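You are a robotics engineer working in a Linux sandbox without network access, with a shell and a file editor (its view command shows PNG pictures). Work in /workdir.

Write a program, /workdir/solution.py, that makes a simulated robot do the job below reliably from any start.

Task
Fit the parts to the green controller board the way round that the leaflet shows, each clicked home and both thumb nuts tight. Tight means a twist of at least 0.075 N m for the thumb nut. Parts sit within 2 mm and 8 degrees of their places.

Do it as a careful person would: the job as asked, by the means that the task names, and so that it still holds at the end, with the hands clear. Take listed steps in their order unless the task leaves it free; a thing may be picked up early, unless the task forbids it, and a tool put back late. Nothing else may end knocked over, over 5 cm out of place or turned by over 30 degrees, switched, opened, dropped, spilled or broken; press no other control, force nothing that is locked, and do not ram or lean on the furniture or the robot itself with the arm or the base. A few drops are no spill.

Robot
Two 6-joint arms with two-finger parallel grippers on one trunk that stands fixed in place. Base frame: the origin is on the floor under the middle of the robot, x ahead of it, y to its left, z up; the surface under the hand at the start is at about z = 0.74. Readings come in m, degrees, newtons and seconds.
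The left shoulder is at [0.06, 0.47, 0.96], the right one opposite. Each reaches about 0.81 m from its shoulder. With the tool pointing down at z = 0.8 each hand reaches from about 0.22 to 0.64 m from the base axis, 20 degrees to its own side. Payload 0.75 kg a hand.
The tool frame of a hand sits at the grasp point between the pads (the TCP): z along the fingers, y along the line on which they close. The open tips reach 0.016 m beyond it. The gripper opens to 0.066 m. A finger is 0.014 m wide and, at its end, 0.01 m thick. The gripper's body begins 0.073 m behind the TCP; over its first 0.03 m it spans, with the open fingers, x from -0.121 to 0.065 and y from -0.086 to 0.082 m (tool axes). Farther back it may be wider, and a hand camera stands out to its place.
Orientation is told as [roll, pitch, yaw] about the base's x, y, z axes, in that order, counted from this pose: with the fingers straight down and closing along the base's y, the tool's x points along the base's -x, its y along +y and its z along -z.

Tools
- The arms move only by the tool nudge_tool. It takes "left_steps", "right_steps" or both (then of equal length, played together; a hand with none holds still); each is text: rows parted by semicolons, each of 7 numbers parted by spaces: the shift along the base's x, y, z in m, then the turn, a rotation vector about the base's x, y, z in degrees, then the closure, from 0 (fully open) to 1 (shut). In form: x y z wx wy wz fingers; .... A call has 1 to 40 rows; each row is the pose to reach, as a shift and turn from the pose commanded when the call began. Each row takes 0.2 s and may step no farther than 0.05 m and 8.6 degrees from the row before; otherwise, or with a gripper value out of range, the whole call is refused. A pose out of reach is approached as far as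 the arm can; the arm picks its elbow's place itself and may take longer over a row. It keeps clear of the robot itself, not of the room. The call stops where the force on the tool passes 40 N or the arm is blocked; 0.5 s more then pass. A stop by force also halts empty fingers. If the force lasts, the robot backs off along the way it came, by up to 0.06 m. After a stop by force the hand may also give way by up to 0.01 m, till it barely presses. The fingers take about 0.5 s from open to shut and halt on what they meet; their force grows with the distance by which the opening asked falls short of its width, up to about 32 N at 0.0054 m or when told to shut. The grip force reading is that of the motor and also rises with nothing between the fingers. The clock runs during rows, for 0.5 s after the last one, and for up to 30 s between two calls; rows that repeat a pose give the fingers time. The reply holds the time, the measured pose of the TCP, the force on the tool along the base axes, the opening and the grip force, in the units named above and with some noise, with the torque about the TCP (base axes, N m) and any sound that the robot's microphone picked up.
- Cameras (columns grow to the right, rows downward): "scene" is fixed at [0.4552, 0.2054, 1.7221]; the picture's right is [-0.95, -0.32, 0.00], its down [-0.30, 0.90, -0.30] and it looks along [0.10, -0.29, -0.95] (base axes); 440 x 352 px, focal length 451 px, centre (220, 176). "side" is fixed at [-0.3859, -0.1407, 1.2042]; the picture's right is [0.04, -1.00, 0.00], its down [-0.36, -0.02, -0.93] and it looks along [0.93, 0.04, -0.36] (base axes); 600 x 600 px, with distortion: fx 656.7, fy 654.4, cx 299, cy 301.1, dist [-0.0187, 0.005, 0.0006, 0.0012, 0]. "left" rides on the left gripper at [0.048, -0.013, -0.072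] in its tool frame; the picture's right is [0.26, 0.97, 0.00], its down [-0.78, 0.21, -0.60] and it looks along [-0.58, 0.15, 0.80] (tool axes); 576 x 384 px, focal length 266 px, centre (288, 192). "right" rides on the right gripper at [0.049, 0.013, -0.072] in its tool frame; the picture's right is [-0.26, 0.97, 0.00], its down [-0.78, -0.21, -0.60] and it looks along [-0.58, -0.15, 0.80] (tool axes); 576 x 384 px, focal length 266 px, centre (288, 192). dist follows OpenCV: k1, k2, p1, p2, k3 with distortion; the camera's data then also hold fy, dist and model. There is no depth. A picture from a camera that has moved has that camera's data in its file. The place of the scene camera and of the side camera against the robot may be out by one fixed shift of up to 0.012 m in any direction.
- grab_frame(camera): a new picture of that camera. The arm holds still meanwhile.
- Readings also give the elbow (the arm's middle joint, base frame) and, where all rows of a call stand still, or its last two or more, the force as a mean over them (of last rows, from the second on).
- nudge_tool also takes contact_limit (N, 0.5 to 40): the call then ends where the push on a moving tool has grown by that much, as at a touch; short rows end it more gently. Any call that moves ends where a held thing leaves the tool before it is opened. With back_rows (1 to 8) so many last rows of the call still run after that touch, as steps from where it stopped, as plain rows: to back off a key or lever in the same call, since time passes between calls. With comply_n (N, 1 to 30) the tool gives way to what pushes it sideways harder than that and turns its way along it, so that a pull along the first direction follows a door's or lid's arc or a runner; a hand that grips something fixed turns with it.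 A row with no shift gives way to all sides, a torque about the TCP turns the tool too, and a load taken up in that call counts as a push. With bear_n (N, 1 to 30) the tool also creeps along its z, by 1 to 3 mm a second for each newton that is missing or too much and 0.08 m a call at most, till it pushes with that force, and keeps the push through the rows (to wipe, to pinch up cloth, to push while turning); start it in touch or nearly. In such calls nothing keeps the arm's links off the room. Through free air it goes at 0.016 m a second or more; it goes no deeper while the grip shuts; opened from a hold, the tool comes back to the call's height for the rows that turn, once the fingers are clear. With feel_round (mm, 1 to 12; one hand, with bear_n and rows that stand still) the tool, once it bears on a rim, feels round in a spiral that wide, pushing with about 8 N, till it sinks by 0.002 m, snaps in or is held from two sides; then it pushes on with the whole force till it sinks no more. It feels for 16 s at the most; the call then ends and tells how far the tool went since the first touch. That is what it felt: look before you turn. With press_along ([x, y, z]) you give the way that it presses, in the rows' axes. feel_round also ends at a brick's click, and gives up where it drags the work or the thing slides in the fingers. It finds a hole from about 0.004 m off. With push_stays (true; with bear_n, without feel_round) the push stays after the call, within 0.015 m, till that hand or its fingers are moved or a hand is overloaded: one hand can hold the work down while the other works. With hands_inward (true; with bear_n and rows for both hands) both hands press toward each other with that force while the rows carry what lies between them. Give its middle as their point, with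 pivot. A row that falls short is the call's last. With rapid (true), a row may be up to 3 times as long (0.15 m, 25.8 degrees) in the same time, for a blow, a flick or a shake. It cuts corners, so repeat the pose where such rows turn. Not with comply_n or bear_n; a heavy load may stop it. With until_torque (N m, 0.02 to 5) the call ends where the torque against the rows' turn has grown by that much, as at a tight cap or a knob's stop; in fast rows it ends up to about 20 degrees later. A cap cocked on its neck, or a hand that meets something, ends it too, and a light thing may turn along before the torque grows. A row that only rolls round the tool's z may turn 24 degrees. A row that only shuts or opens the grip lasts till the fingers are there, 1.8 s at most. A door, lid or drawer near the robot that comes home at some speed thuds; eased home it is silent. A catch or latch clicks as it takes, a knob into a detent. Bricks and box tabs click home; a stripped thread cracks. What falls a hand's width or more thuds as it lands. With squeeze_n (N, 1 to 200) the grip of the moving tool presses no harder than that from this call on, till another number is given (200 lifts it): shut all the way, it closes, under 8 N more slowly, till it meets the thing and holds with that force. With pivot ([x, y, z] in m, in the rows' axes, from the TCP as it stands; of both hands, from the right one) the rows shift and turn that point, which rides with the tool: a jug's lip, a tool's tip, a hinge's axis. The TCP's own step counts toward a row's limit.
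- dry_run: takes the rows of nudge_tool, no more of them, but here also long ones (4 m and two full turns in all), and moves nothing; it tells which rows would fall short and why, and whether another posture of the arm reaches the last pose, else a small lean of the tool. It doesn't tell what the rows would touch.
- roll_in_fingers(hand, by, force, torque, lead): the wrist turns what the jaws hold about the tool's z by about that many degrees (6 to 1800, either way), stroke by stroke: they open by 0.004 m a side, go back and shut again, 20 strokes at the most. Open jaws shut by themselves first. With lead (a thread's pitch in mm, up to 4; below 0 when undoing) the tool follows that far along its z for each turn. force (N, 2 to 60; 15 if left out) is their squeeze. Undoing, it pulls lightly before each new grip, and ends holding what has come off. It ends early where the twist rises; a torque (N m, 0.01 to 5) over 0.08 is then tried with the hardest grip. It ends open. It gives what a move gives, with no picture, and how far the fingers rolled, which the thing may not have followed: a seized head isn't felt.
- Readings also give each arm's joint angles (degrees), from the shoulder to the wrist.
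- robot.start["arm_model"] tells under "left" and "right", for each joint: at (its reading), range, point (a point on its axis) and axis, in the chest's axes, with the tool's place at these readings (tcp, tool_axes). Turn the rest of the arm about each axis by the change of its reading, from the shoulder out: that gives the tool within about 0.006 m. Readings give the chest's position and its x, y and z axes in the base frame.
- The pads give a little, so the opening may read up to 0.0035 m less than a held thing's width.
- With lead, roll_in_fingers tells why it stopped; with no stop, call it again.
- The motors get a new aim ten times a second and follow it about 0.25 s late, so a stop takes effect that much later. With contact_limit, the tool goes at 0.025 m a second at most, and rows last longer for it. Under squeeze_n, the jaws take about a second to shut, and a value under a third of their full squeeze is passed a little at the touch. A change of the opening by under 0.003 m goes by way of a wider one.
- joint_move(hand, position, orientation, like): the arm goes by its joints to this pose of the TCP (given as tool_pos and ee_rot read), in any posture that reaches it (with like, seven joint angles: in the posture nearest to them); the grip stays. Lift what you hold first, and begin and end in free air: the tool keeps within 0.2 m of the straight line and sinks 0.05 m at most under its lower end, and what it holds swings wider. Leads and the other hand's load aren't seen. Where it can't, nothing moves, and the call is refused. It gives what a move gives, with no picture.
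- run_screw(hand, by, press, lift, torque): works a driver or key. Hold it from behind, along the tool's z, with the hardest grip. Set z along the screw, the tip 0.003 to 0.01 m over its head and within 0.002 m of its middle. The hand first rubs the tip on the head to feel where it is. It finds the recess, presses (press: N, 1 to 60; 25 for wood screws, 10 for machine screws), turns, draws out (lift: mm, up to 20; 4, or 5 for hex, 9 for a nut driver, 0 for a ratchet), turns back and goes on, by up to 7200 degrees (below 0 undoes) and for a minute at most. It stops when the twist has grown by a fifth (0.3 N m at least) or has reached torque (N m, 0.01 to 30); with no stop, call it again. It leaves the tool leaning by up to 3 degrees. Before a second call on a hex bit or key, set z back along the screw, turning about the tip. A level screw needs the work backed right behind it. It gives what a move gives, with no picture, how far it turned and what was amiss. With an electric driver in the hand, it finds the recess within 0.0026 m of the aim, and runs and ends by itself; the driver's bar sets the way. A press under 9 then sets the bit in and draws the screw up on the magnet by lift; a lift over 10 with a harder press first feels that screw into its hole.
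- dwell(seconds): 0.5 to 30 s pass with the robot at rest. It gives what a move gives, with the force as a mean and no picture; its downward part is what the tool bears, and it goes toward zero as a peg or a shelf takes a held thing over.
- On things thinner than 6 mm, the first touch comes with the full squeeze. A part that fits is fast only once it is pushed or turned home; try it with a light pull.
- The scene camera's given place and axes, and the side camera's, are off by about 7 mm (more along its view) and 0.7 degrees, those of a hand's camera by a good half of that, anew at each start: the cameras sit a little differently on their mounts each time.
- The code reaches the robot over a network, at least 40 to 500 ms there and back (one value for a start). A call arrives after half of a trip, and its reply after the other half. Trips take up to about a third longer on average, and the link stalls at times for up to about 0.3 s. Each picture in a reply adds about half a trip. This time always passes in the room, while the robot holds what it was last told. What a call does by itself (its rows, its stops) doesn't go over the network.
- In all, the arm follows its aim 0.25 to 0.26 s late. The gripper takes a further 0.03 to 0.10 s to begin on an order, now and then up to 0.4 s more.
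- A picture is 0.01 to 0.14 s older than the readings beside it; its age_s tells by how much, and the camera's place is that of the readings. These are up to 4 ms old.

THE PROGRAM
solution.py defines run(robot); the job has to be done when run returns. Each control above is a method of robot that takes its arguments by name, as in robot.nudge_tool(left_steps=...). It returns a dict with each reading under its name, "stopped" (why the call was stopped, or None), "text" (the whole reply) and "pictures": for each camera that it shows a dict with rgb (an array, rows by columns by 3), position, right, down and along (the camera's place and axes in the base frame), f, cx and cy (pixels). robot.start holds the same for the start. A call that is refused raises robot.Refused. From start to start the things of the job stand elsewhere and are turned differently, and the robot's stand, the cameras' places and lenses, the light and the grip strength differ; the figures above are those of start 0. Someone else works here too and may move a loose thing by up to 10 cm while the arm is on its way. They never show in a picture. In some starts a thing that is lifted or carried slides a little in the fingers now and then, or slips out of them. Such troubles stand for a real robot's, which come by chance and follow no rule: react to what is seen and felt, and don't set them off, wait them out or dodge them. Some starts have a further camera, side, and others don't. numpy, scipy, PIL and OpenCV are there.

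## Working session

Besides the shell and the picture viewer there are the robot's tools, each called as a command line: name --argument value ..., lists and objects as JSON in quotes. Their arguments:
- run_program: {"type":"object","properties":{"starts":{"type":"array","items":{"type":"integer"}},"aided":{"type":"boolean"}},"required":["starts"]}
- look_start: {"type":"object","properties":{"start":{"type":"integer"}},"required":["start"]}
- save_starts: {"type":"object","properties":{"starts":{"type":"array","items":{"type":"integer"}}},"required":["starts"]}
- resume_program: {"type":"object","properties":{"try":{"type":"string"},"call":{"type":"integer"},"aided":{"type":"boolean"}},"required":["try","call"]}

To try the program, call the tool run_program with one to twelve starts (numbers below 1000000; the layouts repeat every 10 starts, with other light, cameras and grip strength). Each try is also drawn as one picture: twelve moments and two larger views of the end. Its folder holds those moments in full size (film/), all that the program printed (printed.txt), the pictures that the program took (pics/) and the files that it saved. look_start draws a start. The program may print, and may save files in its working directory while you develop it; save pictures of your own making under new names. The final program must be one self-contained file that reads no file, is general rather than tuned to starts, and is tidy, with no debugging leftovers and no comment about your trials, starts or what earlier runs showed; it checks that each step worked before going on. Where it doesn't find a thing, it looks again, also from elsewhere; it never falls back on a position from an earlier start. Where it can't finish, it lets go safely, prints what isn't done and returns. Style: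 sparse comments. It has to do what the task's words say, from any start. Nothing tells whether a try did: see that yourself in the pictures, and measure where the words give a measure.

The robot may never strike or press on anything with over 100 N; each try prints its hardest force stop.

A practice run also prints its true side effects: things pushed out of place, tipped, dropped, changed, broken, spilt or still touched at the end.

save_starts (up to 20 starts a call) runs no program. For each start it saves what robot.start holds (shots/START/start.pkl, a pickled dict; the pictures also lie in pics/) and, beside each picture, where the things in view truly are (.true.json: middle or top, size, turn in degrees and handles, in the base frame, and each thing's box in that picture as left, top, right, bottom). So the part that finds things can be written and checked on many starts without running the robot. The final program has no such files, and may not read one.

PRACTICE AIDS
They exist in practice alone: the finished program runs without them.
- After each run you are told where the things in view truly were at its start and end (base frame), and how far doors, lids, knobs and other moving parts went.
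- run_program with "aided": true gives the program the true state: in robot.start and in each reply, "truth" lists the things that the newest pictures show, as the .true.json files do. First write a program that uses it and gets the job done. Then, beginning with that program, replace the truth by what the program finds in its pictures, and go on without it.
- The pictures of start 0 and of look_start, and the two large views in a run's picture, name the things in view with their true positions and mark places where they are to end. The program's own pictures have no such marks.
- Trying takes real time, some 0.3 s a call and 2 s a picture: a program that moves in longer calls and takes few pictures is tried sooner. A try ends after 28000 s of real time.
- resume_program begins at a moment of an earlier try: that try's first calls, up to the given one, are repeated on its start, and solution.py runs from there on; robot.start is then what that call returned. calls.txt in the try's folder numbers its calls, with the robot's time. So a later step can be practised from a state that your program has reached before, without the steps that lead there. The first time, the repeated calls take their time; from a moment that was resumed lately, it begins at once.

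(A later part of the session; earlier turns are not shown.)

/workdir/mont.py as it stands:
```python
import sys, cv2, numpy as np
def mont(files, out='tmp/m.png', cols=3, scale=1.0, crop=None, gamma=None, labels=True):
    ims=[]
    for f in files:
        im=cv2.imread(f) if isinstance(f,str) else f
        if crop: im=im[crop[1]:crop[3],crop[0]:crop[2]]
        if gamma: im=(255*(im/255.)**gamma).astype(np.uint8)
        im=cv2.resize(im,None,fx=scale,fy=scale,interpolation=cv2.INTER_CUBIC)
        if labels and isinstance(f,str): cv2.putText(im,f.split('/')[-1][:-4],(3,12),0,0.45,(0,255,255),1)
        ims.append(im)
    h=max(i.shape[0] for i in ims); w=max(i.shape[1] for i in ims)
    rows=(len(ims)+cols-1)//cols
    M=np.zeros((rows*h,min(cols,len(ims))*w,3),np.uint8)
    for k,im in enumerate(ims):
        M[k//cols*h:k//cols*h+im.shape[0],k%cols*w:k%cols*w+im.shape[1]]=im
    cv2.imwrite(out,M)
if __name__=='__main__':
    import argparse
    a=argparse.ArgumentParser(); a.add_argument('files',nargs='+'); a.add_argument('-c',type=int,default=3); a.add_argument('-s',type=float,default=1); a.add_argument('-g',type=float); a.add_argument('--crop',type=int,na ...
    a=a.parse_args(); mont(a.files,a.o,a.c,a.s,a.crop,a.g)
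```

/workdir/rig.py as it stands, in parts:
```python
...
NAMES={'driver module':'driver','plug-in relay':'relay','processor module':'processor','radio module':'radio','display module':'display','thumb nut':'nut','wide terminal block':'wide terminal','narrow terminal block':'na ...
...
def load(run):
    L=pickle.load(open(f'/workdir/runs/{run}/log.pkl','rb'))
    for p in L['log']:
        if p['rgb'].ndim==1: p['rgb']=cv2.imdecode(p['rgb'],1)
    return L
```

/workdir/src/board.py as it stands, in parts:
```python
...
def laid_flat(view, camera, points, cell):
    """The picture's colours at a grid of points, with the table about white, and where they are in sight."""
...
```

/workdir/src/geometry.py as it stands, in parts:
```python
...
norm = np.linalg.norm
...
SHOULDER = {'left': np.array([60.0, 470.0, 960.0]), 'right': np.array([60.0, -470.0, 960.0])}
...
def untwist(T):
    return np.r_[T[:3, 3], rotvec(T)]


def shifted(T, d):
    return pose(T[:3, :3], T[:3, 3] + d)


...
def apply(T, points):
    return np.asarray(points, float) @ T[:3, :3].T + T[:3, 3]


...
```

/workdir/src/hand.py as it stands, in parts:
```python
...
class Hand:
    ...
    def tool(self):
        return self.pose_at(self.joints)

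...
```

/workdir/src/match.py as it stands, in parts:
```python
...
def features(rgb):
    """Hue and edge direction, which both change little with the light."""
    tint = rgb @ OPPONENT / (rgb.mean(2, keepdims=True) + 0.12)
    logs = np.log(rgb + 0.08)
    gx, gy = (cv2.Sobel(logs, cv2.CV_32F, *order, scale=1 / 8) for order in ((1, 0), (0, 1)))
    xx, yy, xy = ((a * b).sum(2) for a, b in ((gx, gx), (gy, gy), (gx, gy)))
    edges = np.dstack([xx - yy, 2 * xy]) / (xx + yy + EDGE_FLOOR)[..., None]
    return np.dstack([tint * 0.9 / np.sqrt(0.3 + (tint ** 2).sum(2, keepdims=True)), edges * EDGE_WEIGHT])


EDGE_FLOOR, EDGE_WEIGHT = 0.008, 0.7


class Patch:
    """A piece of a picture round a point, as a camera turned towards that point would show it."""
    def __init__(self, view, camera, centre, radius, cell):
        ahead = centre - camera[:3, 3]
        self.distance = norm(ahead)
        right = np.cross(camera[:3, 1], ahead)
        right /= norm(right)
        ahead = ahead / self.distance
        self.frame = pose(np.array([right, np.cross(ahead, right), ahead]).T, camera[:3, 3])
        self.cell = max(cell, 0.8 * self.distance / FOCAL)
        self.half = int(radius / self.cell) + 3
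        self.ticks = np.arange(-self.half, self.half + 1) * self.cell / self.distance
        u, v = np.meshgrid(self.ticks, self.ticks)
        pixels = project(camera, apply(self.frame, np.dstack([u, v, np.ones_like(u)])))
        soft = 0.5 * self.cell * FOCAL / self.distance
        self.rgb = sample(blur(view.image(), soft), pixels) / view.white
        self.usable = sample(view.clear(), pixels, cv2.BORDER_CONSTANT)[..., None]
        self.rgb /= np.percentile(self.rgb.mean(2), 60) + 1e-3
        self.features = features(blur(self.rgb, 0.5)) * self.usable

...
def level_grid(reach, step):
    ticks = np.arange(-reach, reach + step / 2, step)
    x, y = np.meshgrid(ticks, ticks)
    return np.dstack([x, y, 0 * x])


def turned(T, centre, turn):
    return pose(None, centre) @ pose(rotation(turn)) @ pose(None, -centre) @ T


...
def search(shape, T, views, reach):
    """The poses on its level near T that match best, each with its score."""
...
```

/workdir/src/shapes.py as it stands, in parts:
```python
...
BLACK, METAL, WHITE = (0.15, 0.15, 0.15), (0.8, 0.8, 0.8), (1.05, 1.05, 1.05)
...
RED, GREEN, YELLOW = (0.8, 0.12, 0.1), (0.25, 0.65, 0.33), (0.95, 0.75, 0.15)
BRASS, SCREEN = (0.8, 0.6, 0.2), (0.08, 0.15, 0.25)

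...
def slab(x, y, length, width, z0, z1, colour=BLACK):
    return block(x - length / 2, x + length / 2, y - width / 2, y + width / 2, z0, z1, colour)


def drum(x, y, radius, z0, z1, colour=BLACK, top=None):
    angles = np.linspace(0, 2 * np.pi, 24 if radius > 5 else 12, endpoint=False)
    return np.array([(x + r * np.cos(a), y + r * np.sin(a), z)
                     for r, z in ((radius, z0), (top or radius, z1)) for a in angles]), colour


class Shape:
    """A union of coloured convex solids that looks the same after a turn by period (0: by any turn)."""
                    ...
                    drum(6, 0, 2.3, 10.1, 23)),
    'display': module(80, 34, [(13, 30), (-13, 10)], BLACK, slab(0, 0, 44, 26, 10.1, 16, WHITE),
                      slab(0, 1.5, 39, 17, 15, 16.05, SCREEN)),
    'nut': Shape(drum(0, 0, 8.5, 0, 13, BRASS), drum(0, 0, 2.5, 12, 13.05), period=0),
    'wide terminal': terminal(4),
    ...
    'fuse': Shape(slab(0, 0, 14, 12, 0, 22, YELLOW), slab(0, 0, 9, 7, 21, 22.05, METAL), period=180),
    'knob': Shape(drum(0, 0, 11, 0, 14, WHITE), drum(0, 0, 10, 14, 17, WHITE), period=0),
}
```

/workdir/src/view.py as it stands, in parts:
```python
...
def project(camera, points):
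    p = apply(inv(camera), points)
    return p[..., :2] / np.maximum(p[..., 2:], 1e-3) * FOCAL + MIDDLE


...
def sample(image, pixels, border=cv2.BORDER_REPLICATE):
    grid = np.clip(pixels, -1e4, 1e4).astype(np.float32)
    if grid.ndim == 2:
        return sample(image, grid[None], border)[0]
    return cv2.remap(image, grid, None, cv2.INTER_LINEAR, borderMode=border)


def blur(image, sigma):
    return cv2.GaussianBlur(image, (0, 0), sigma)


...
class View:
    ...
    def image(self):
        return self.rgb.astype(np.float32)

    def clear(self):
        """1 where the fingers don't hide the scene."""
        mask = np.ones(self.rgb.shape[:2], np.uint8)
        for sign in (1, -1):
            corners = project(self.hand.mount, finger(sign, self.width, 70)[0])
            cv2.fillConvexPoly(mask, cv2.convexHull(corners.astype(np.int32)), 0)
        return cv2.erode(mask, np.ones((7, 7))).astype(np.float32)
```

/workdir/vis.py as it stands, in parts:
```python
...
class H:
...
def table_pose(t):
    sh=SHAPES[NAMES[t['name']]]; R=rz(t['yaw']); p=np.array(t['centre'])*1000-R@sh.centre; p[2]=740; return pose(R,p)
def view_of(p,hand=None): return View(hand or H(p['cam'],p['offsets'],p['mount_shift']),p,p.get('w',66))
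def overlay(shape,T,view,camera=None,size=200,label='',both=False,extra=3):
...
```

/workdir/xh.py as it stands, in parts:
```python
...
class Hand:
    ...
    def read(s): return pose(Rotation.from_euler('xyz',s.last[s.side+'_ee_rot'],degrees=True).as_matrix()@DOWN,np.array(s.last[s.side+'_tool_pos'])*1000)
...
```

View /workdir/tmp/m.png

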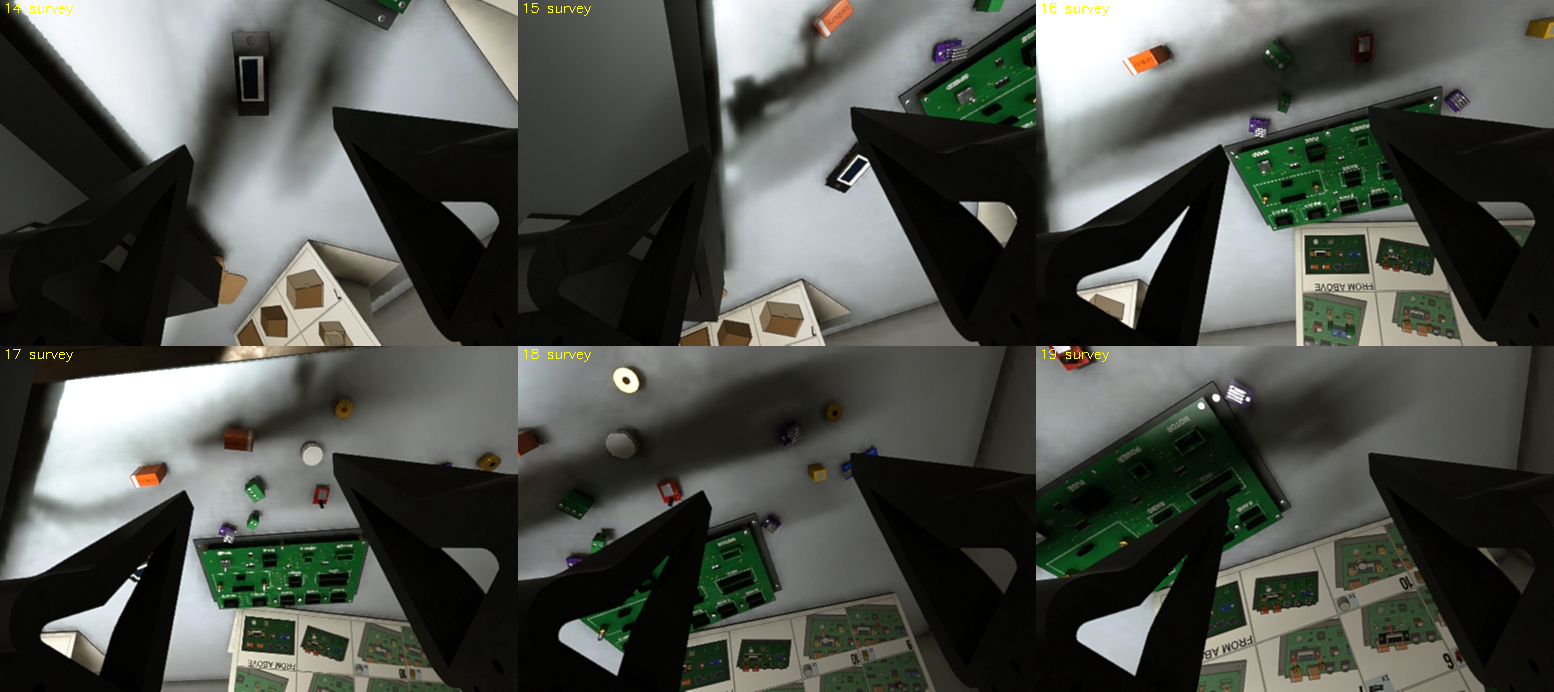

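```bash
cd /workdir; cat > tmp/d1.py <<'EOF'
import sys; sys.path.insert(0,'/workdir')
from vis import *
RUNS=['012_start6','013_start10','013_start13','013_start15','013_start18']
D=[]
for run in RUNS:
    L=load(run); A=L['extra']['main']; off,ms=L['extra']['hands'][A][:2]; h=H(A,off,ms)
    cl=[p for p in L['log'] if p['tag'].startswith('close')]
    for p in cl:
        name=p['tag'][6:]; v=view_of(p,h); sh=SHAPES[name]
        ts=[t for t in p['truth'] if NAMES.get(t['name'])==name]
        if not ts: continue
        cam=v.camera
        def offaxis(t):
            d=np.array(t['centre'])*1000-cam[:3,3]; d/=norm(d); return -d@(v.tool[:3,:3]@ry(-19)[:,2])
        t=min(ts,key=offaxis); P=table_pose(t)
        px=project(cam,apply(P,sh.centre))
        if not(20<px[0]<556 and 20<px[1]<364) or norm(P[:3,3]-cam[:3,3])>260: continue
        r=search(sh,P,[v],12)
        D.append(dict(run=run,name=name,p=p,h=(A,off,ms),P=P,r=r))
        print('%-12s %-16s d%3d'%(run,name,norm(P[:3,3]-cam[:3,3])),' '.join('%6.1f %s'%(s,np.r_[(T-P)[:2,3],untwist(inv(P)@T)[5]].round(1)) for s,T in r[:2]))
pickle.dump(D,open('tmp/close.pkl','wb'))
EOF
python tmp/d1.py > tmp/d1.txt; sort -k2,2 -s tmp/d1.txt | cut -c5-110
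```

```text
start6   display          d138  395.3 [ 3.  -3.9 -0.9]  338.0 [  3.2  -3.9 179.3]
start6   display          d175  498.5 [ 2.4 -4.8 -0.1]  469.6 [  3.5  -4.7 179.8]
start6   driver           d219  131.6 [ 2.  -3.4  1.3]  100.0 [   2.3   -3.5 -179.5]
start6   driver           d220  117.9 [ 2.3 -3.9 -2.2]   72.7 [  2.7  -4.2 179.4]
start6   driver           d145   68.1 [ 0.4 -2.9 -0.8]    0.7 [  0.4  -3.1 179.2]
start6   driver           d142  111.0 [ 0.7 -3.2 -0.8]   56.3 [  0.6  -3.1 178.5]
start6   driver           d144  129.2 [ 2.4 -3.4 -0.5]   80.8 [  2.4  -3.3 178.9]
start6   driver           d136  133.6 [ 2.5 -3.7 -0.4]   74.9 [  2.5  -3.3 179.1]
start6   fuse             d145  303.4 [-0.8 -2.7  0. ]  244.5 [-0.7 -2.5 99.2]
start6   fuse             d180  257.9 [-0.5 -3.3  0.9]  199.7 [ -0.4  -3.5 101.9]
start6   knob             d143   17.3 [ 0.9 -3.2  0. ]
start6   knob             d142   10.8 [-0.7 -3.4  0. ]
start6   narrow terminal  d137  200.0 [ 2.2 -3.  -0.3]  158.7 [  3.7   0.2 179.5]
start6   narrow terminal  d144  211.5 [ 2.1 -3.1 -0.6]  172.1 [  3.6   0.5 179.3]
start6   nut              d138  236.8 [ 1.2 -3.5  0. ]
start6   nut              d138  235.1 [ 1.2 -3.9  0. ]
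start6   nut              d139  203.0 [ 2.  -3.9  0. ]
start6   nut              d173  221.6 [ 2.3 -3.6  0. ]
start6   processor        d140  724.6 [ 1.6 -3.8 -0.2]  487.9 [  1.4  -3.7 179.7]
start6   processor        d141  741.9 [ 1.3 -3.9 -0.1]  503.1 [  1.1  -3.8 179.6]
start6   radio            d145  268.2 [-0.4 -2.9 -0.4]  163.3 [ -0.2  -3.4 177.2]
start6   radio            d181  293.1 [ 0.1 -3.3 -0.4]  205.8 [  0.2  -3.6 179.7]
start6   relay            d150  590.5 [-1.  -2.6 -0.5]  521.3 [ -3.7  -7.4 179.1]
start6   relay            d152  612.3 [-1.  -2.3  0.2]  521.6 [  -4.    -7.6 -179.6]
start6   relay            d151  553.6 [ 0.8 -2.1  0.3]  464.0 [  5.1  -4.9 179.8]
start6   relay            d150  497.4 [ 0.6 -2.2 -0.8]  411.0 [  0.7  -2.3 178.6]
start6   wide terminal    d146  356.0 [ 1.5 -3.2  0. ]  261.1 [  -0.3   -6.7 -179.9]
start6   wide terminal    d142  308.4 [ 1.8 -3.4  0.2]  231.9 [   0.1   -7.  -179.7]
start10  display          d144  677.7 [-5.3 -0.4  0.5]  544.8 [  -6.     0.2 -180. ]
start10  display          d142  542.4 [-5.8  0.1 -0.5]  488.6 [ -7.6   0.9 178.4]
start13  display          d140  619.2 [-13.7   9.8   0.8]  560.8 [-12.2   8.6 179.8]
start13  display          d139  599.8 [-13.9   9.7   0.7]  553.4 [-11.8   8.4 179.5]
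start15  display          d140  531.3 [ 0.7  1.5 -0.1]  390.7 [  3.    2.6 179.8]
start15  display          d141  465.8 [ 1.6  1.2 -0.3]  394.9 [  3.8   1.9 178.6]
start18  display          d142  457.2 [-2.  -2.8  0.1]  293.3 [  -0.2   -2.2 -178.9]
start18  display          d143  621.3 [-2.5 -2.6  0.6]  447.3 [ -0.3  -1.7 179.4]
start10  driver           d141   69.4 [-3.4  1.1 -0. ]   24.9 [  -3.3    1.  -178.8]
start10  driver           d141  103.3 [-2.9  0.4  0.6]   61.4 [  -3.2    0.4 -178.2]
start10  driver           d145   92.1 [-3.8  0.1  0.2]    9.9 [  -4.1    0.  -179.7]
start10  driver           d146   69.7 [-4.6 -0.2  0.3]    1.5 [   0.6    1.5 -179.7]
start10  driver           d142   85.5 [-3.1  0.7 -0.6]   17.0 [ -3.1   0.5 179.3]
start10  driver           d142  126.9 [-2.5  0.6  0.1]   56.9 [  -2.7    0.5 -179.4]
start13  driver           d146   80.8 [-13.3   8.2   2.1]  -16.9 [-10.9   3.4 115. ]
start13  driver           d147   73.5 [-13.5   8.3   1.4]   13.3 [-11.4   9.1 -21.6]
start13  driver           d144   -0.4 [-13.6   8.   36.6]  -29.1 [ -14.1   10.9 -120.9]
start13  driver           d171   32.1 [-15.6  11.3   9.6]    6.4 [ -15.8   12.1 -170.4]
start13  driver           d141  129.7 [-18.6  12.4   2.4]   77.6 [ -18.7   12.3 -177.6]
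start13  driver           d167  137.4 [-18.1  12.1   0.8]   66.6 [ -18.5   12.  -178. ]
start15  driver           d146   68.3 [0.7 1.  0.6]    6.6 [   0.8    1.1 -179.3]
start15  driver           d146   60.9 [ 0.8  1.5 -0.4]   13.7 [  0.7   1.5 179.7]
start15  driver           d146   61.1 [ 1.3  1.1 -0.7]   30.1 [  6.8  -0.6 177.8]
start15  driver           d146  126.8 [ 1.3  1.2 -0.2]   42.0 [  1.1   1.2 179.7]
start15  driver           d145   95.0 [1.1 0.9 0.1]   22.5 [  1.1   1.  179.6]
start15  driver           d147   83.0 [ 1.3  0.6 -0.1]   18.7 [  -1.9   -1.4 -178.8]
start18  driver           d142   86.8 [-2.6 -2.3 -1.4]   21.6 [ -2.8  -2.4 179.5]
start18  driver           d141   94.0 [-2.8 -2.4  0.7]   45.3 [ -3.   -2.5 179.9]
start18  driver           d142  116.6 [-1.9 -3.3 -0.4]   74.5 [ -2.   -3.2 179.2]
start18  driver           d142  101.7 [-1.8 -2.6 -0.8]   30.5 [ -1.7  -2.7 177.6]
start18  driver           d140  128.5 [-2.3 -2.7 -0.8]   68.5 [ -2.3  -2.8 179.5]
start18  driver           d150   65.7 [-1.  -2.  -3.4]    1.2 [  4.7  -3.4 179.9]
start10  fuse             d142  251.8 [-4.1 -0.   0.3]  202.1 [-5.   0.2 89.4]
start13  fuse             d145  140.7 [-13.8   6.9   0.8]   95.4 [-12.8   7.6  90.9]
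start13  fuse             d145  224.3 [ -13.7    7.6 -179.4]  164.3 [-14.    8.7  86.4]
start15  fuse             d146  218.2 [ 0.9  0.8 -1. ]  155.4 [ 1.3  1.8 87.4]
start15  fuse             d146  194.5 [ 1.   0.8 -0.7]  142.2 [ 0.3  1.8 88. ]
start18  fuse             d142  218.9 [-2.9 -2.7  0.3]  165.2 [-1.4 -3.  89.6]
start18  fuse             d142  265.5 [-2.8 -2.5 -0.5]  213.9 [-2.7 -2.5 78.3]
start10  knob             d141   19.2 [-2.7  2.8  0. ]
start10  knob             d141   14.8 [-3.7 -0.7  0. ]
start13  knob             d202   13.7 [-8.1  8.2  0. ]
start13  knob             d211    5.7 [-11.3   5.8   0. ]
start15  knob             d144   15.3 [ 0.5  3.1 -0. ]
start15  knob             d143   18.1 [ 0.9  1.1 -0. ]
start18  knob             d143   10.4 [-1.6 -2.1  0. ]
start18  knob             d143   12.2 [-2.6 -2.   0. ]
start10  narrow terminal  d146  172.7 [-4.3  0.   0.9]  126.6 [  -4.7    3.8 -178.1]
start10  narrow terminal  d144  147.9 [-4.1 -0.1  1. ]  105.9 [  -4.5    3.8 -178.6]
start13  narrow terminal  d147  154.0 [-13.4   7.4   0.5]  115.7 [-13.    7.7  -9.6]
start13  narrow terminal  d148  151.9 [-13.1   7.7   0.8]  109.2 [ -11.4    4.1 -177.7]
start15  narrow terminal  d147  167.4 [1.7 1.6 1. ]  124.1 [ -2.    0.8 178.9]
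start15  narrow terminal  d146  138.9 [ 1.6  1.1 -0.8]   91.5 [  -2.2    0.2 -179.7]
start18  narrow terminal  d143  176.8 [-2.  -2.7 -0.9]  141.9 [  -3.4   -6.4 -177.9]
start18  narrow terminal  d142  146.0 [-1.8 -2.9  0.1]  105.5 [ -3.6  -6.7 179.1]
start10  nut              d164  246.2 [-2.8  0.7  0. ]
start10  nut              d137  228.1 [-2.6  0.1  0. ]
start10  nut              d140  227.8 [-2.5  0.1 -0. ]
start10  nut              d138  221.0 [-4.   0.2 -0. ]
start13  nut              d142  228.3 [-11.1   6.3   0. ]
start13  nut              d143  233.8 [-11.3   6.5   0. ]
start13  nut              d141  230.8 [-14.5  10.2  -0. ]
start13  nut              d140  211.8 [-14.5  10.   -0. ]
start15  nut              d139  -26.4 [0.9 1.1 0. ]
start15  nut              d139  237.6 [0.8 1.1 0. ]
start15  nut              d142  258.4 [0.5 0.7 0. ]
start15  nut              d142  241.7 [1.1 0.5 0. ]
start18  nut              d139  239.6 [-2.9 -2.7  0. ]
start18  nut              d140  217.3 [-2.5 -2.9  0. ]
start18  nut              d139  230.0 [-2.6 -2.4  0. ]
start18  nut              d140  223.6 [-2.3 -2.7  0. ]
start10  processor        d167  711.6 [-2.4  0.1  0.4]  477.6 [  -2.9   -0.5 -179.4]
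start10  processor        d165  694.0 [-2.8  0.8  0.2]  495.3 [  -3.     0.2 -179.9]
start13  processor        d136  779.1 [-13.5  13.6   1.3]  499.2 [ -13.6   13.6 -178.7]
start13  processor        d140  595.1 [-13.1  14.8   1.2]  382.4 [ -13.2   13.9 -178.7]
start15  processor        d141  694.1 [1.7 1.  0. ]  479.7 [  -2.4   -4.6 -179.2]
start15  processor        d143  458.8 [ 1.3  1.1 -0.2]  257.7 [   1.5    1.4 -179.6]
start18  processor        d136  647.9 [-2.2 -2.2 -0.2]  453.4 [  4.   -4.7 179.8]
start18  processor        d181  597.3 [-1.5 -3.   0.6]  414.9 [  -2.6   -0.7 -178.8]
start10  radio            d144  270.0 [-3.4  0.1  0.6]  174.8 [  -3.5    0.1 -179.3]
start10  radio            d145  229.6 [-3.6 -0.8  0.8]  155.4 [  -3.9   -0.3 -179.7]
start13  radio            d147  248.5 [-10.6   6.3  -0. ]  150.7 [-10.7   6.5 180. ]
start13  radio            d145  279.9 [-10.5   6.4   0.8]  192.4 [ -10.7    6.7 -179.4]
start15  radio            d145  256.1 [0.6 1.1 0.5]  159.3 [   0.9    1.2 -180. ]
start15  radio            d146  263.3 [ 0.3  1.2 -0.4]  172.8 [  0.9   1.1 179.4]
start18  radio            d141  271.1 [-2.  -1.8 -0.2]  173.6 [ -1.8  -2.3 178.4]
start18  radio            d168  298.0 [-1.8 -2.   0.4]  195.2 [ -1.3  -2.6 179.1]
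start10  relay            d150  435.0 [-3.8 -0.7 -0.2]  338.1 [   0.     3.4 -180. ]
start10  relay            d151  550.1 [-4.4 -0.5 -0.8]  472.5 [ -0.3   3.8 179.8]
start10  relay            d149  572.4 [-4.2  0.2  0.1]  485.3 [  -8.9   -3.  -179.9]
start10  relay            d149  434.2 [-3.8 -0.2  0.5]  342.1 [  -3.8   -0.1 -179.8]
start13  relay            d219  651.3 [-10.8   5.1   1.6]  542.1 [ -11.9    5.5 -178.3]
start13  relay            d217  496.8 [-10.6   4.9   1.8]  401.0 [ -11.4    5.2 -177.7]
start13  relay            d147  557.2 [-14.3   7.5   0.9]  463.1 [ -14.3    7.4 -178.7]
start13  relay            d150  489.7 [-14.7   7.8   0.7]  403.3 [ -14.7    7.8 -179.4]
start15  relay            d144  542.9 [ 0.9  0.9 -0.5]  454.6 [  1.    0.8 179.5]
start15  relay            d147  326.8 [ 1.1  0.7 -0.6]  249.9 [  6.7   0.6 179.3]
start15  relay            d149  506.6 [ 0.8  0.5 -0.4]  403.8 [ -2.   -4.4 179.5]
start15  relay            d147  496.2 [0.9 0.6 0.2]  400.7 [ -1.9  -4.3 180. ]
start18  relay            d149  506.7 [-4.1 -2.6 -0.6]  420.1 [  0.   -7.1 179.4]
start18  relay            d151  508.8 [-4.2 -2.   1.3]  416.9 [  -0.5   -5.7 -176.9]
start18  relay            d148  444.2 [-2.  -2.1  1. ]  351.8 [  -7.3    0.  -178.5]
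start18  relay            d147  559.5 [-2.3 -2.4 -0.5]  450.2 [ -2.2  -2.4 179.8]
start10  wide terminal    d145  247.7 [-4.  -0.4  0. ]  162.7 [  -5.1   -4.3 -179.5]
start10  wide terminal    d146  282.1 [-4.2 -0.   0.7]  186.8 [  -4.8   -4.  -178.5]
start13  wide terminal    d165   91.0 [ -11.2    3.2 -179.1]   84.9 [-10.3   7.    1. ]
start15  wide terminal    d146  203.6 [ 1.3  0.5 -0.6]  122.4 [  -0.6    4.  -179.9]
start15  wide terminal    d146  268.6 [ 1.8  0.9 -0.4]  181.6 [  0.1   4.3 179.3]
start18  wide terminal    d142  279.2 [-1.9 -2.6 -0.3]  183.3 [  -1.9   -6.6 -180. ]
start18  wide terminal    d144  308.3 [-2.2 -2.9 -0.2]  224.3 [  -2.2   -7.  -180. ]
```

```bash
cd /workdir; cat > tmp/d2.py <<'EOF'
import sys; sys.path.insert(0,'/workdir')
from vis import *
D=pickle.load(open('tmp/close.pkl','rb')); ims=[]
names=sys.argv[1].split(','); size=int(sys.argv[2]); lim=float(sys.argv[3]); both=len(sys.argv)>4
for d in D:
    if d['name'] in names and d['r'][0][0]<lim:
        v=view_of(d['p'],H(*d['h'])); ims.append(overlay(SHAPES[d['name']],d['r'][0][1],v,size=size,label='%s %.0f'%(d['run'][4:],d['r'][0][0]),both=both))
mont(ims[:int(1600/size/(1+both))*4],cols=int(1600/size/(1+both)))
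EOF
python tmp/d2.py knob 200 1000 1; cp tmp/m.png tmp/m2.png; python tmp/d2.py "nut,driver,wide terminal" 200 92 1
```

```text
(no output)
```

View /workdir/tmp/m2.png

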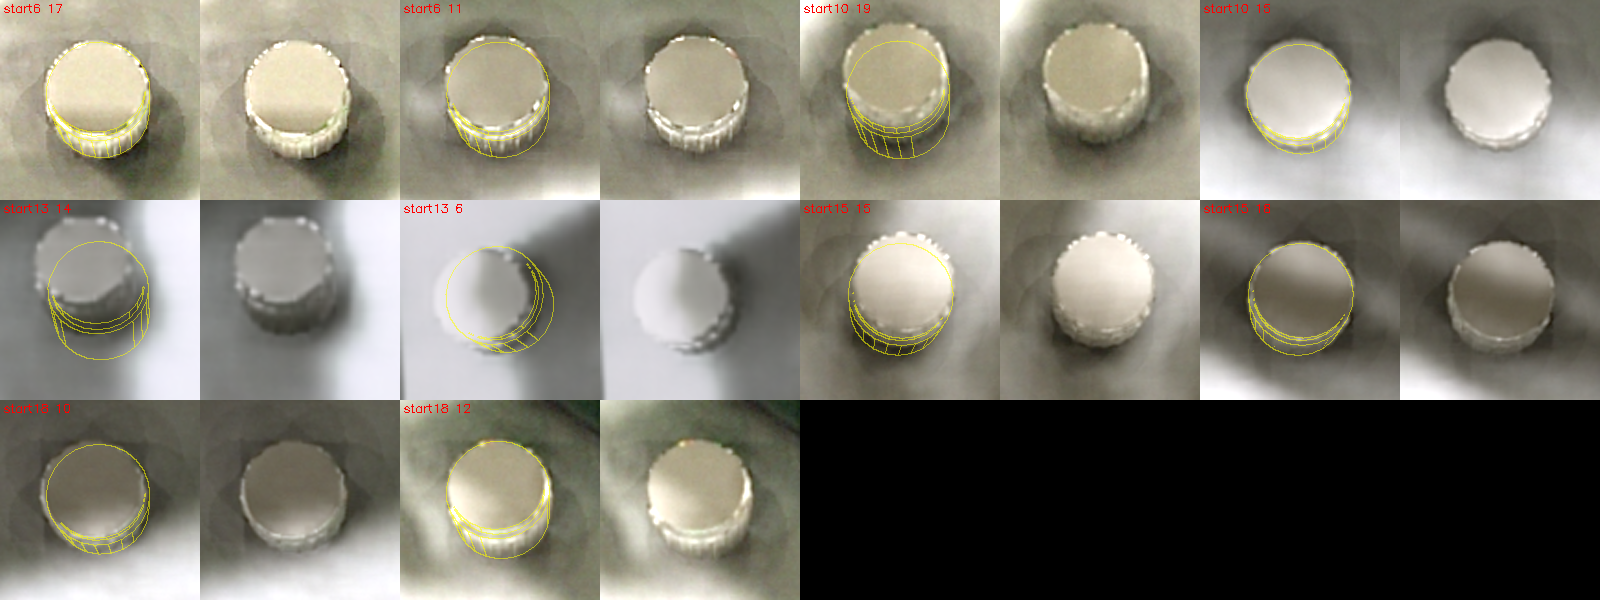

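View /workdir/tmp/m.png

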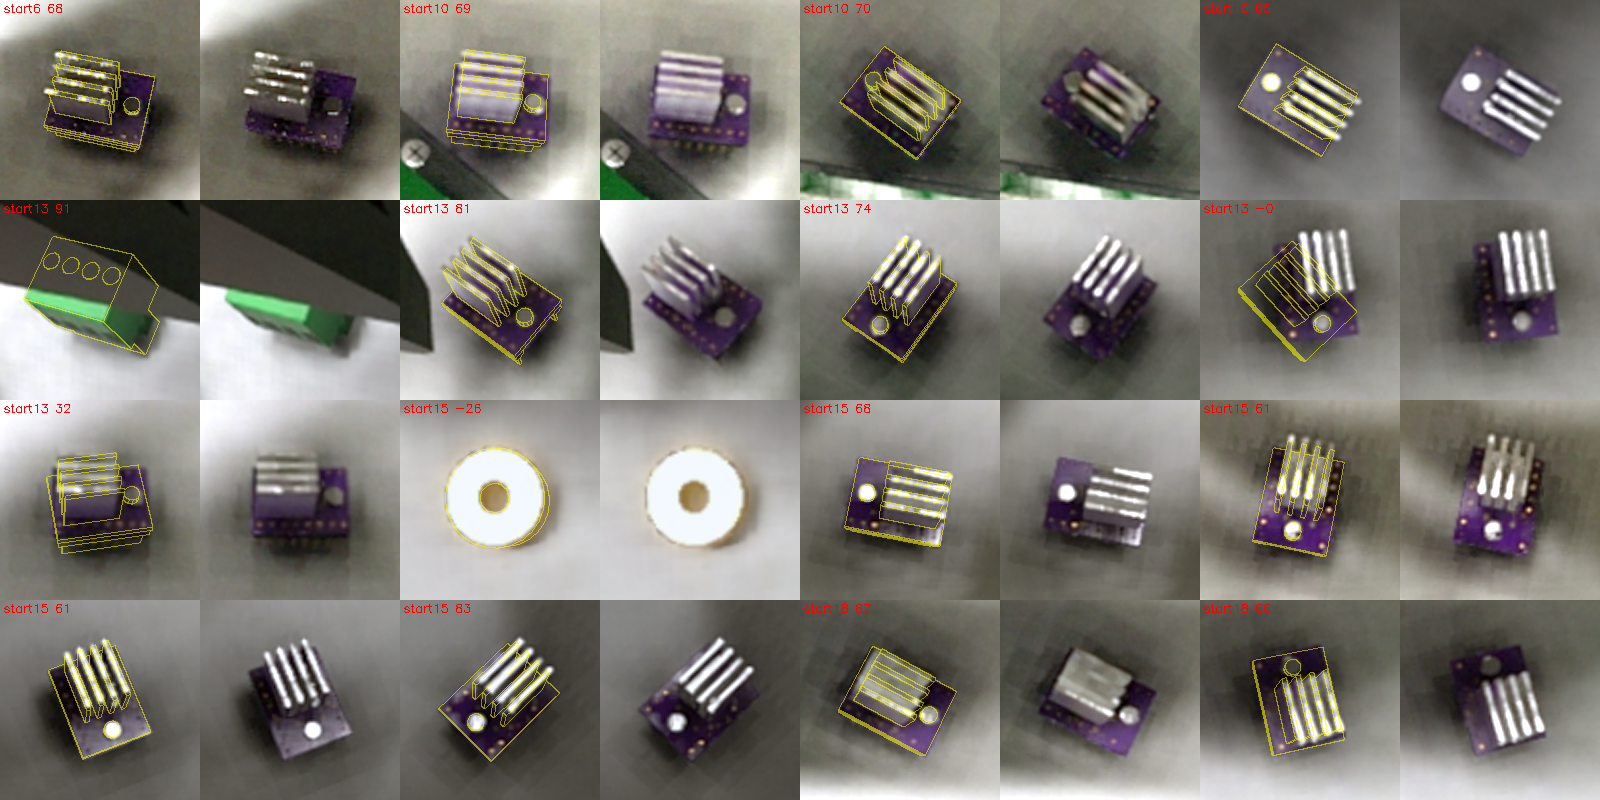

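```bash
cd /workdir; cat > tmp/d3.py <<'EOF'
import sys; sys.path.insert(0,'/workdir')
from vis import *
D=pickle.load(open('tmp/close.pkl','rb')); ims=[]
# mean top-down pictures at given heights
def mean_at(name,z,half,px=8,lim=0):
    acc=0;n=0
    x,y=np.meshgrid(np.arange(-half[0],half[0],1/px),np.arange(half[1],-half[1],-1/px))
    for d in D:
        if d['name']!=name or d['r'][0][0]<lim: continue
        v=view_of(d['p'],H(*d['h'])); T=d['r'][0][1]
        im=sample(v.image()/v.white,project(v.camera,apply(T,np.dstack([x,y,0*x+z])))); acc=acc+np.log(im/np.percentile(im,80)+0.05); n+=1
    im=np.exp(acc/n)-0.05; im=(255*(im/np.percentile(im,99.5)).clip(0,1)**0.6).astype(np.uint8)[...,::-1].copy()
    for k in range(-100,100,5):
        c=int((k+half[0])*px); im[:6+6*(k%10==0),max(c,0):max(c+1,0)]=(0,255,255)
        r=int((half[1]-k)*px); im[max(r,0):max(r+1,0),:6+6*(k%10==0)]=(0,255,255)
    cv2.putText(im,'%s z%g'%(name,z),(20,28),0,0.5,(0,0,255)); return im
mont([mean_at('display',z,(45,20)) for z in (10.1,12.5,14,16)],cols=2,out='tmp/m2.png')
mont([mean_at(n,z,(15,15),10,l) for n,z,l in (('nut',13,100),('nut',11,100),('wide terminal',23,150),('narrow terminal',23,100),('fuse',22,100),('driver',10.1,80),('driver',22,80),('radio',10.1,0),('relay',31,0),('knob',17,15))],cols=5)
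EOF
python tmp/d3.py
```

```text
(no output)
```

View /workdir/tmp/m2.png

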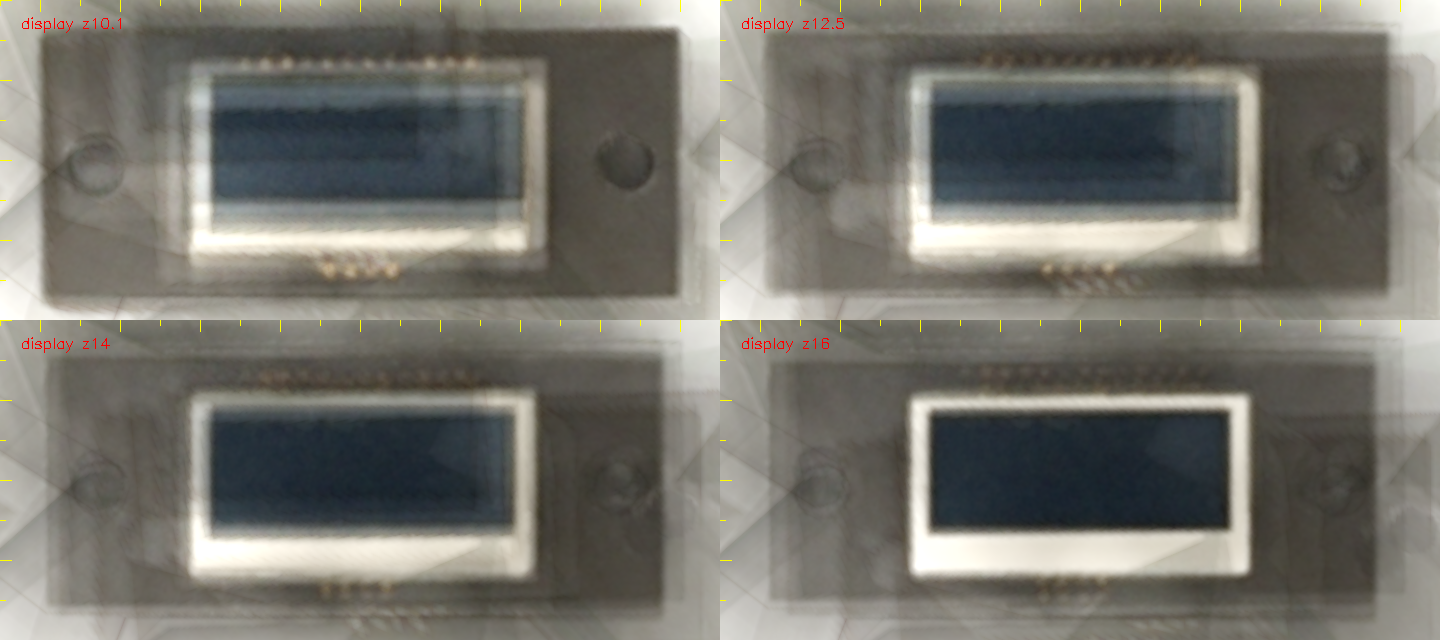

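View /workdir/tmp/m.png

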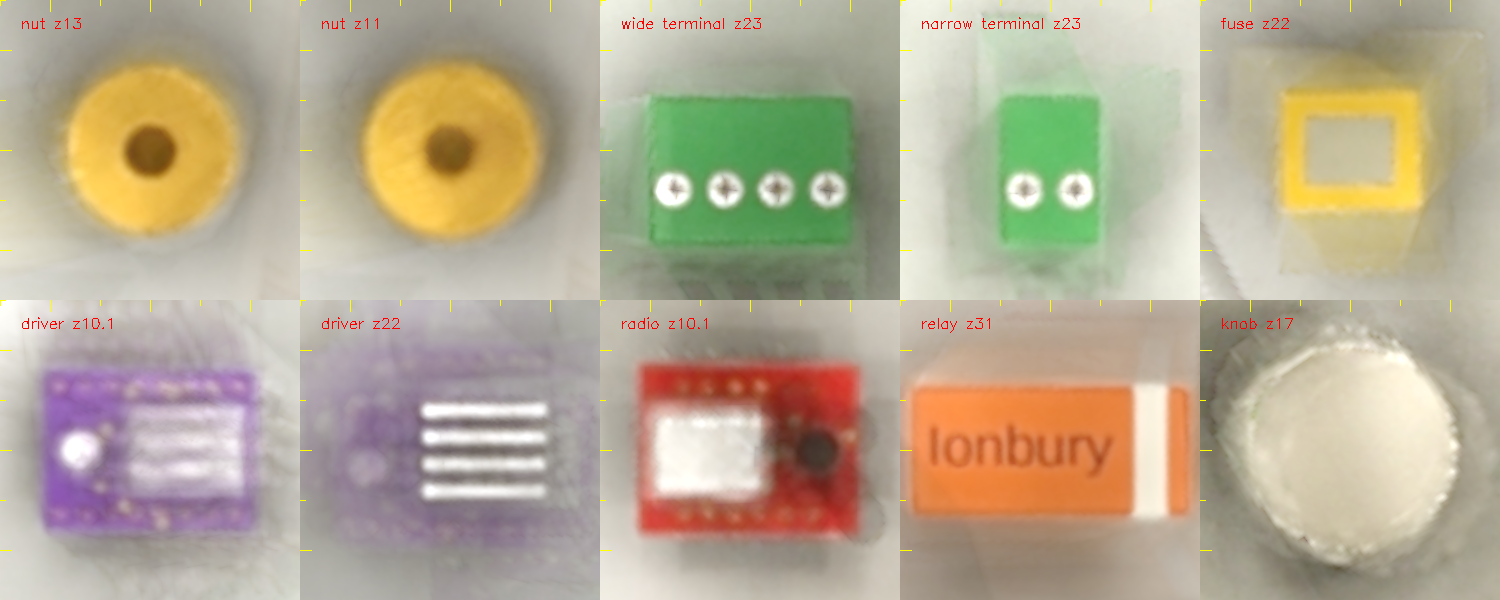

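```bash
cd /workdir; python - <<'EOF'
import re
s=open('src/shapes.py').read()
s=s.replace("""slab(0, 0, 44, 26, 10.1, 16, WHITE),
                      slab(0, 1.5, 39, 17, 15, 16.05, SCREEN)),""","""slab(0, 0, 42.8, 23, 10.1, 16, WHITE),
                      slab(0, 1.9, 37.6, 15, 15, 16.05, SCREEN), *[drum(x, 0, 3.5, 9, 10.15, DARK) for x in (-33, 33)]),""")
s=s.replace("BRASS, SCREEN = (0.8, 0.6, 0.2), (0.08, 0.15, 0.25)","BRASS, SCREEN, DARK = (0.85, 0.6, 0.17), (0.07, 0.12, 0.19), (0.22, 0.22, 0.22)")
s=s.replace("drum(0, 0, 8.5, 0, 13, BRASS), drum(0, 0, 2.5, 12, 13.05)","drum(0, 0, 8.4, 0, 13, BRASS), drum(0, 0, 2.6, 12, 13.05, (0.3, 0.2, 0.06))")
s=s.replace("Shape(drum(0, 0, 11, 0, 14, WHITE), drum(0, 0, 10, 14, 17, WHITE), period=0)","Shape(drum(0, 0, 11, 0, 16, (0.8, 0.8, 0.8)), drum(0, 0, 10.4, 15, 17, (1.7, 1.7, 1.7)), period=0)")
open('src/shapes.py','w').write(s)
s=open('src/match.py').read()
s=s.replace("(xx + yy + EDGE_FLOOR)","(xx + yy + 0.008)").replace("edges * EDGE_WEIGHT","0.7 * edges").replace("EDGE_FLOOR, EDGE_WEIGHT = 0.008, 0.7\n\n\n","")
s=s.replace("""        self.usable = sample(view.clear(), pixels, cv2.BORDER_CONSTANT)[..., None]
""","""        glare = cv2.erode(np.float32(sample(view.rgb, pixels).min(2) > 240), np.ones((4, 4)))
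        self.usable = (sample(view.clear(), pixels, cv2.BORDER_CONSTANT) * (1 - glare))[..., None]
""")
open('src/match.py','w').write(s)
s=open('tmp/d1.py').read()
s=s.replace("P=table_pose(t)\n","P=turned(table_pose(t),SHOULDER[A],(0,0,W[run]))\n").replace("D=[]","D=[]; W=dict(zip(RUNS,(-0.45,0.3,1.75,0.2,0)))")
open('tmp/d1.py','w').write(s)
EOF
python tmp/d1.py > tmp/d1.txt; sort -k2,2 -s tmp/d1.txt | cut -c5-110 | grep -E "display|knob|start15  nut|start13  (dri|wide)"; python tmp/d2.py knob,display 200 10000
```

```text
start6   display          d137  472.8 [-2.   0.7 -0.2]  367.2 [ -1.4   0.5 179.1]
start6   display          d176  555.9 [-2.5 -0.2  0.5]  474.8 [  -1.6   -0.1 -179.9]
start6   knob             d142   34.2 [-2.3 -0.1  0. ]
start6   knob             d143   29.1 [-1.8 -0.9  0. ]
start10  display          d144  861.3 [-4.1 -2.2  0.5]  633.5 [ -4.9  -1.8 179.3]
start10  display          d143  716.4 [-4.5 -1.8 -0.4]  532.9 [ -6.6  -1.  177.7]
start13  display          d144  756.2 [-1.8 -0.5 -0.4]  584.5 [ -0.2  -1.7 178.2]
start13  display          d144  766.6 [-2.1 -0.4 -0.5]  566.7 [  0.5  -2.7 174.8]
start15  display          d141  698.8 [-1.   0.1 -0.2]  430.6 [  2.    1.  175.1]
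start15  display          d140  630.9 [-1.  -0.3  0.1]  455.7 [  1.5   0.6 177.3]
start18  display          d142  630.4 [-2.5 -2.8 -0.3]  335.4 [  -1.2   -2.4 -178.4]
start18  display          d143  780.6 [-2.7 -2.7  0.5]  497.7 [ -1.3  -2.5 179.6]
start13  driver           d149   79.9 [-3.7 -0.8  0.3]   42.1 [ -3.5  -1.  179.6]
start13  driver           d150   70.6 [-3.9 -0.7 -0.8]   -8.6 [  0.1  -0.9 -33.8]
start13  driver           d148   79.7 [-1.8 -2.  -1.1]   29.2 [ -7.6  -2.8 178.3]
start13  driver           d176   64.9 [-1.3 -1.5 -1.4]   19.6 [ -1.   -1.6 179.8]
start13  driver           d147  133.4 [-0.4 -1.  -1.1]   79.2 [  -0.4   -1.1 -179.2]
start13  driver           d164  131.6 [ 0.2 -1.3 -1. ]   68.6 [  -0.2   -1.5 -179.8]
start10  knob             d140   23.1 [-0.9 -0.  -0. ]
start10  knob             d140   37.7 [-0.8 -2.6 -0. ]
start13  knob             d206   34.9 [-4.1  1.2 -0. ]
start13  knob             d213   18.4 [-3.6  1.3 -0. ]
start15  knob             d144   30.3 [0.3 0.1 0. ]
start15  knob             d143   42.3 [-0.5  0.1  0. ]
start18  knob             d143   34.3 [-2.6 -2.   0. ]
start18  knob             d143   29.2 [-2.1 -2.1  0. ]
start15  nut              d139   26.4 [-0.7 -0.6 -0. ]
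start15  nut              d139  254.1 [-0.7 -0.5 -0. ]
start15  nut              d142  266.3 [-0.5 -0.3 -0. ]
start15  nut              d142  247.8 [ 0.3 -0.6 -0. ]
start13  wide terminal    d170   90.5 [ -4.1  -3.4 179.2]   83.2 [-2.6 -0.1 -1. ]
```

View /workdir/tmp/m.png

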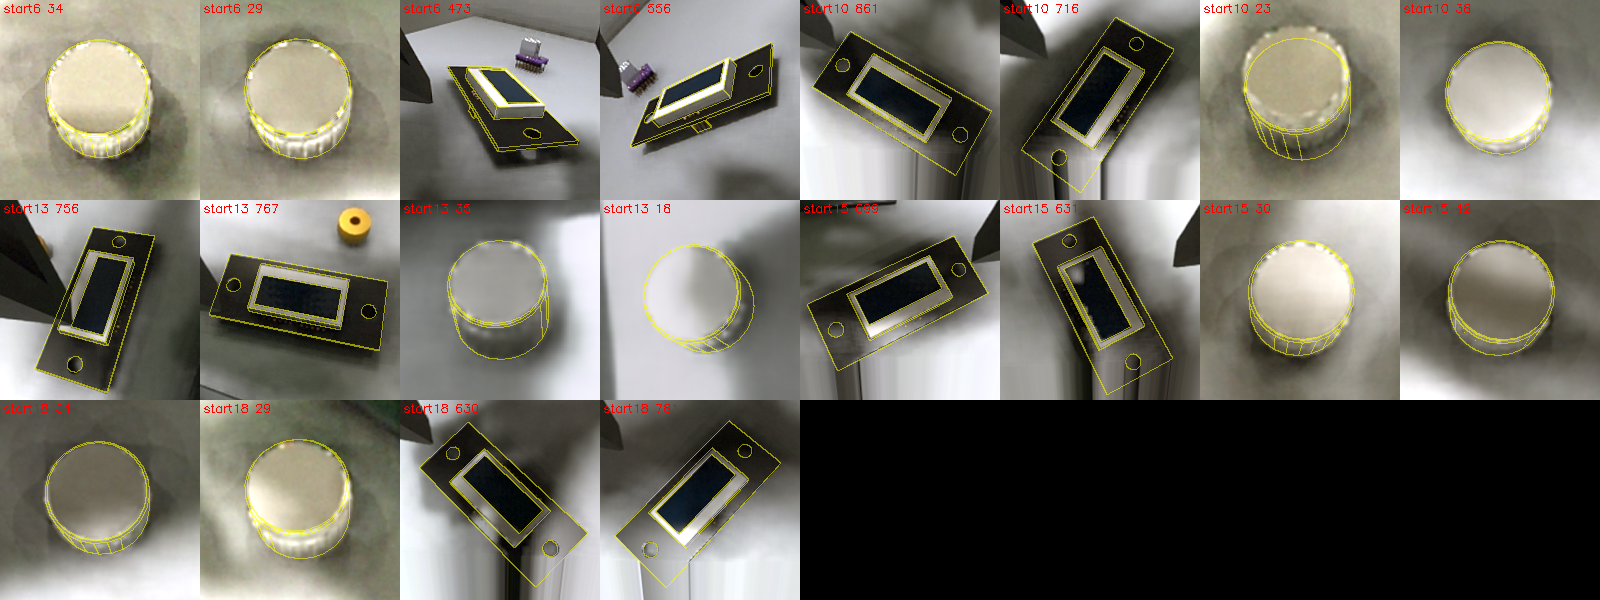

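```bash
cd /workdir; cat > tmp/d4.py <<'EOF'
import sys; sys.path.insert(0,'/workdir')
from vis import *
from shapes import *
D=pickle.load(open('tmp/close.pkl','rb'))
# truth corrected by the neighbours' residuals
K=[d for d in D if d['name']=='knob']
for d in K:
    N=[e for e in D if e['run']==d['run'] and e['name']!='knob' and e['r'][0][0]>100]
    w=np.array([np.exp(-norm((e['P']-d['P'])[:3,3])/50) for e in N]); d['Q']=shifted(d['P'],np.average([(e['r'][0][1]-e['P'])[:3,3] for e in N],0,w))
for side,top,r,rt,h in ((0.8,1.7,11,10.4,16),(1.1,2.2,11,10.4,16),(1.2,2.2,11,10.4,16),(1.1,2.2,11,10.7,16),(1.1,2.2,11,10,15),(1.1,1.6,11,10.4,16),(1.05,2.2,10.8,10.4,16),(1.4,2.2,11,10.4,16),(1.4,0.6,11,10.2,16)):
    sh=Shape(drum(0,0,r,0,h,(side,)*3),drum(0,0,rt,14,17,(top,)*3),period=0)
    out=[search(sh,d['Q'],[view_of(d['p'],H(*d['h']))],8)[0] for d in K]
    print(side,top,r,rt,h,np.array([norm((T-d['Q'])[:3,3]) for (s,T),d in zip(out,K)]).round(1),np.array([s for s,T in out]).round())
EOF
python tmp/d4.py
cat > tmp/d5.py <<'EOF'
import sys; sys.path.insert(0,'/workdir')
from vis import *
from survey import *
ims=[]
def thingness(view,board):
    points=apply(board,level_grid(400,2)[60:260])*(1,1,0)+(0,0,TABLE+12)
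    rgb,usable=laid_flat(view,view.camera,points,2*0.3)
    f=features(rgb.astype(np.float32))*usable[...,None]
    tint,edges=f[...,:2],f[...,2:]
    colour=norm(blur(tint,2)-blur(tint,10),axis=2)
    round_=blur(norm(edges,axis=2),3.5)-norm(blur(edges,3.5),axis=2)
    return rgb*usable[...,None],colour,round_
for run in sys.argv[1:]:
    L=load(run); A=L['extra']['main']; off,ms=L['extra']['hands'][A][:2]; h=H(A,off,ms)
    for p in [p for p in L['log'] if p['tag']=='survey'][1:5]:
        rgb,c,r=thingness(view_of(p,h),L['extra']['board'])
        ims+=[(255*(rgb/1.3).clip(0,1)**0.7).astype(np.uint8)[::-1,:,::-1],np.dstack([c*0,(r*700).clip(0,255),(c*700).clip(0,255)]).astype(np.uint8)[::-1]]
mont(ims,cols=4)
EOF
python tmp/d5.py 013_start10 013_start18
```

```text
0.8 1.7 11 10.4 16 [0.4 1.  2.1 1.2 0.5 0.5 0.5 0.7 0.5 0.8] [33. 24. 23. 38. 35. 18. 30. 43. 34. 29.]
1.1 2.2 11 10.4 16 [0.2 1.1 2.2 0.8 0.4 0.7 0.8 0.5 0.4 0.6] [28. 23. 23. 39. 26.  7. 23. 37. 34. 28.]
1.2 2.2 11 10.4 16 [0.2 1.  2.2 0.7 0.4 0.7 0.9 0.6 0.4 0.4] [24. 21. 22. 39. 25.  5. 19. 34. 34. 26.]
1.1 2.2 11 10.7 16 [0.1 1.  1.9 0.7 0.4 0.6 2.4 0.8 0.3 0.3] [26. 25. 25. 42. 23.  5. 19. 34. 36. 23.]
1.1 2.2 11 10 15 [0.3 1.1 2.3 1.4 0.6 0.8 0.6 0.6 0.6 0.7] [26. 18. 22. 32. 25.  8. 26. 37. 27. 29.]
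1.1 1.6 11 10.4 16 [0.2 1.1 2.2 0.8 0.5 0.8 0.6 0.5 0.5 0.4] [28. 23. 24. 37. 26. 13. 23. 36. 32. 27.]
1.05 2.2 10.8 10.4 16 [0.3 1.  2.1 1.  0.5 0.6 0.7 0.5 0.5 0.6] [29. 23. 22. 38. 29. 11. 25. 38. 34. 28.]
1.4 2.2 11 10.4 16 [0.2 0.9 2.4 0.7 0.4 0.6 0.8 0.7 0.4 0.2] [26. 28. 21. 41. 34. 11. 21. 34. 41. 25.]
1.4 0.6 11 10.2 16 [0.6 0.9 2.3 0.7 0.3 0.6 0.9 0.7 0.3 1. ] [22. 24. 20. 32. 28. 12. 23. 30. 34. 26.]
```

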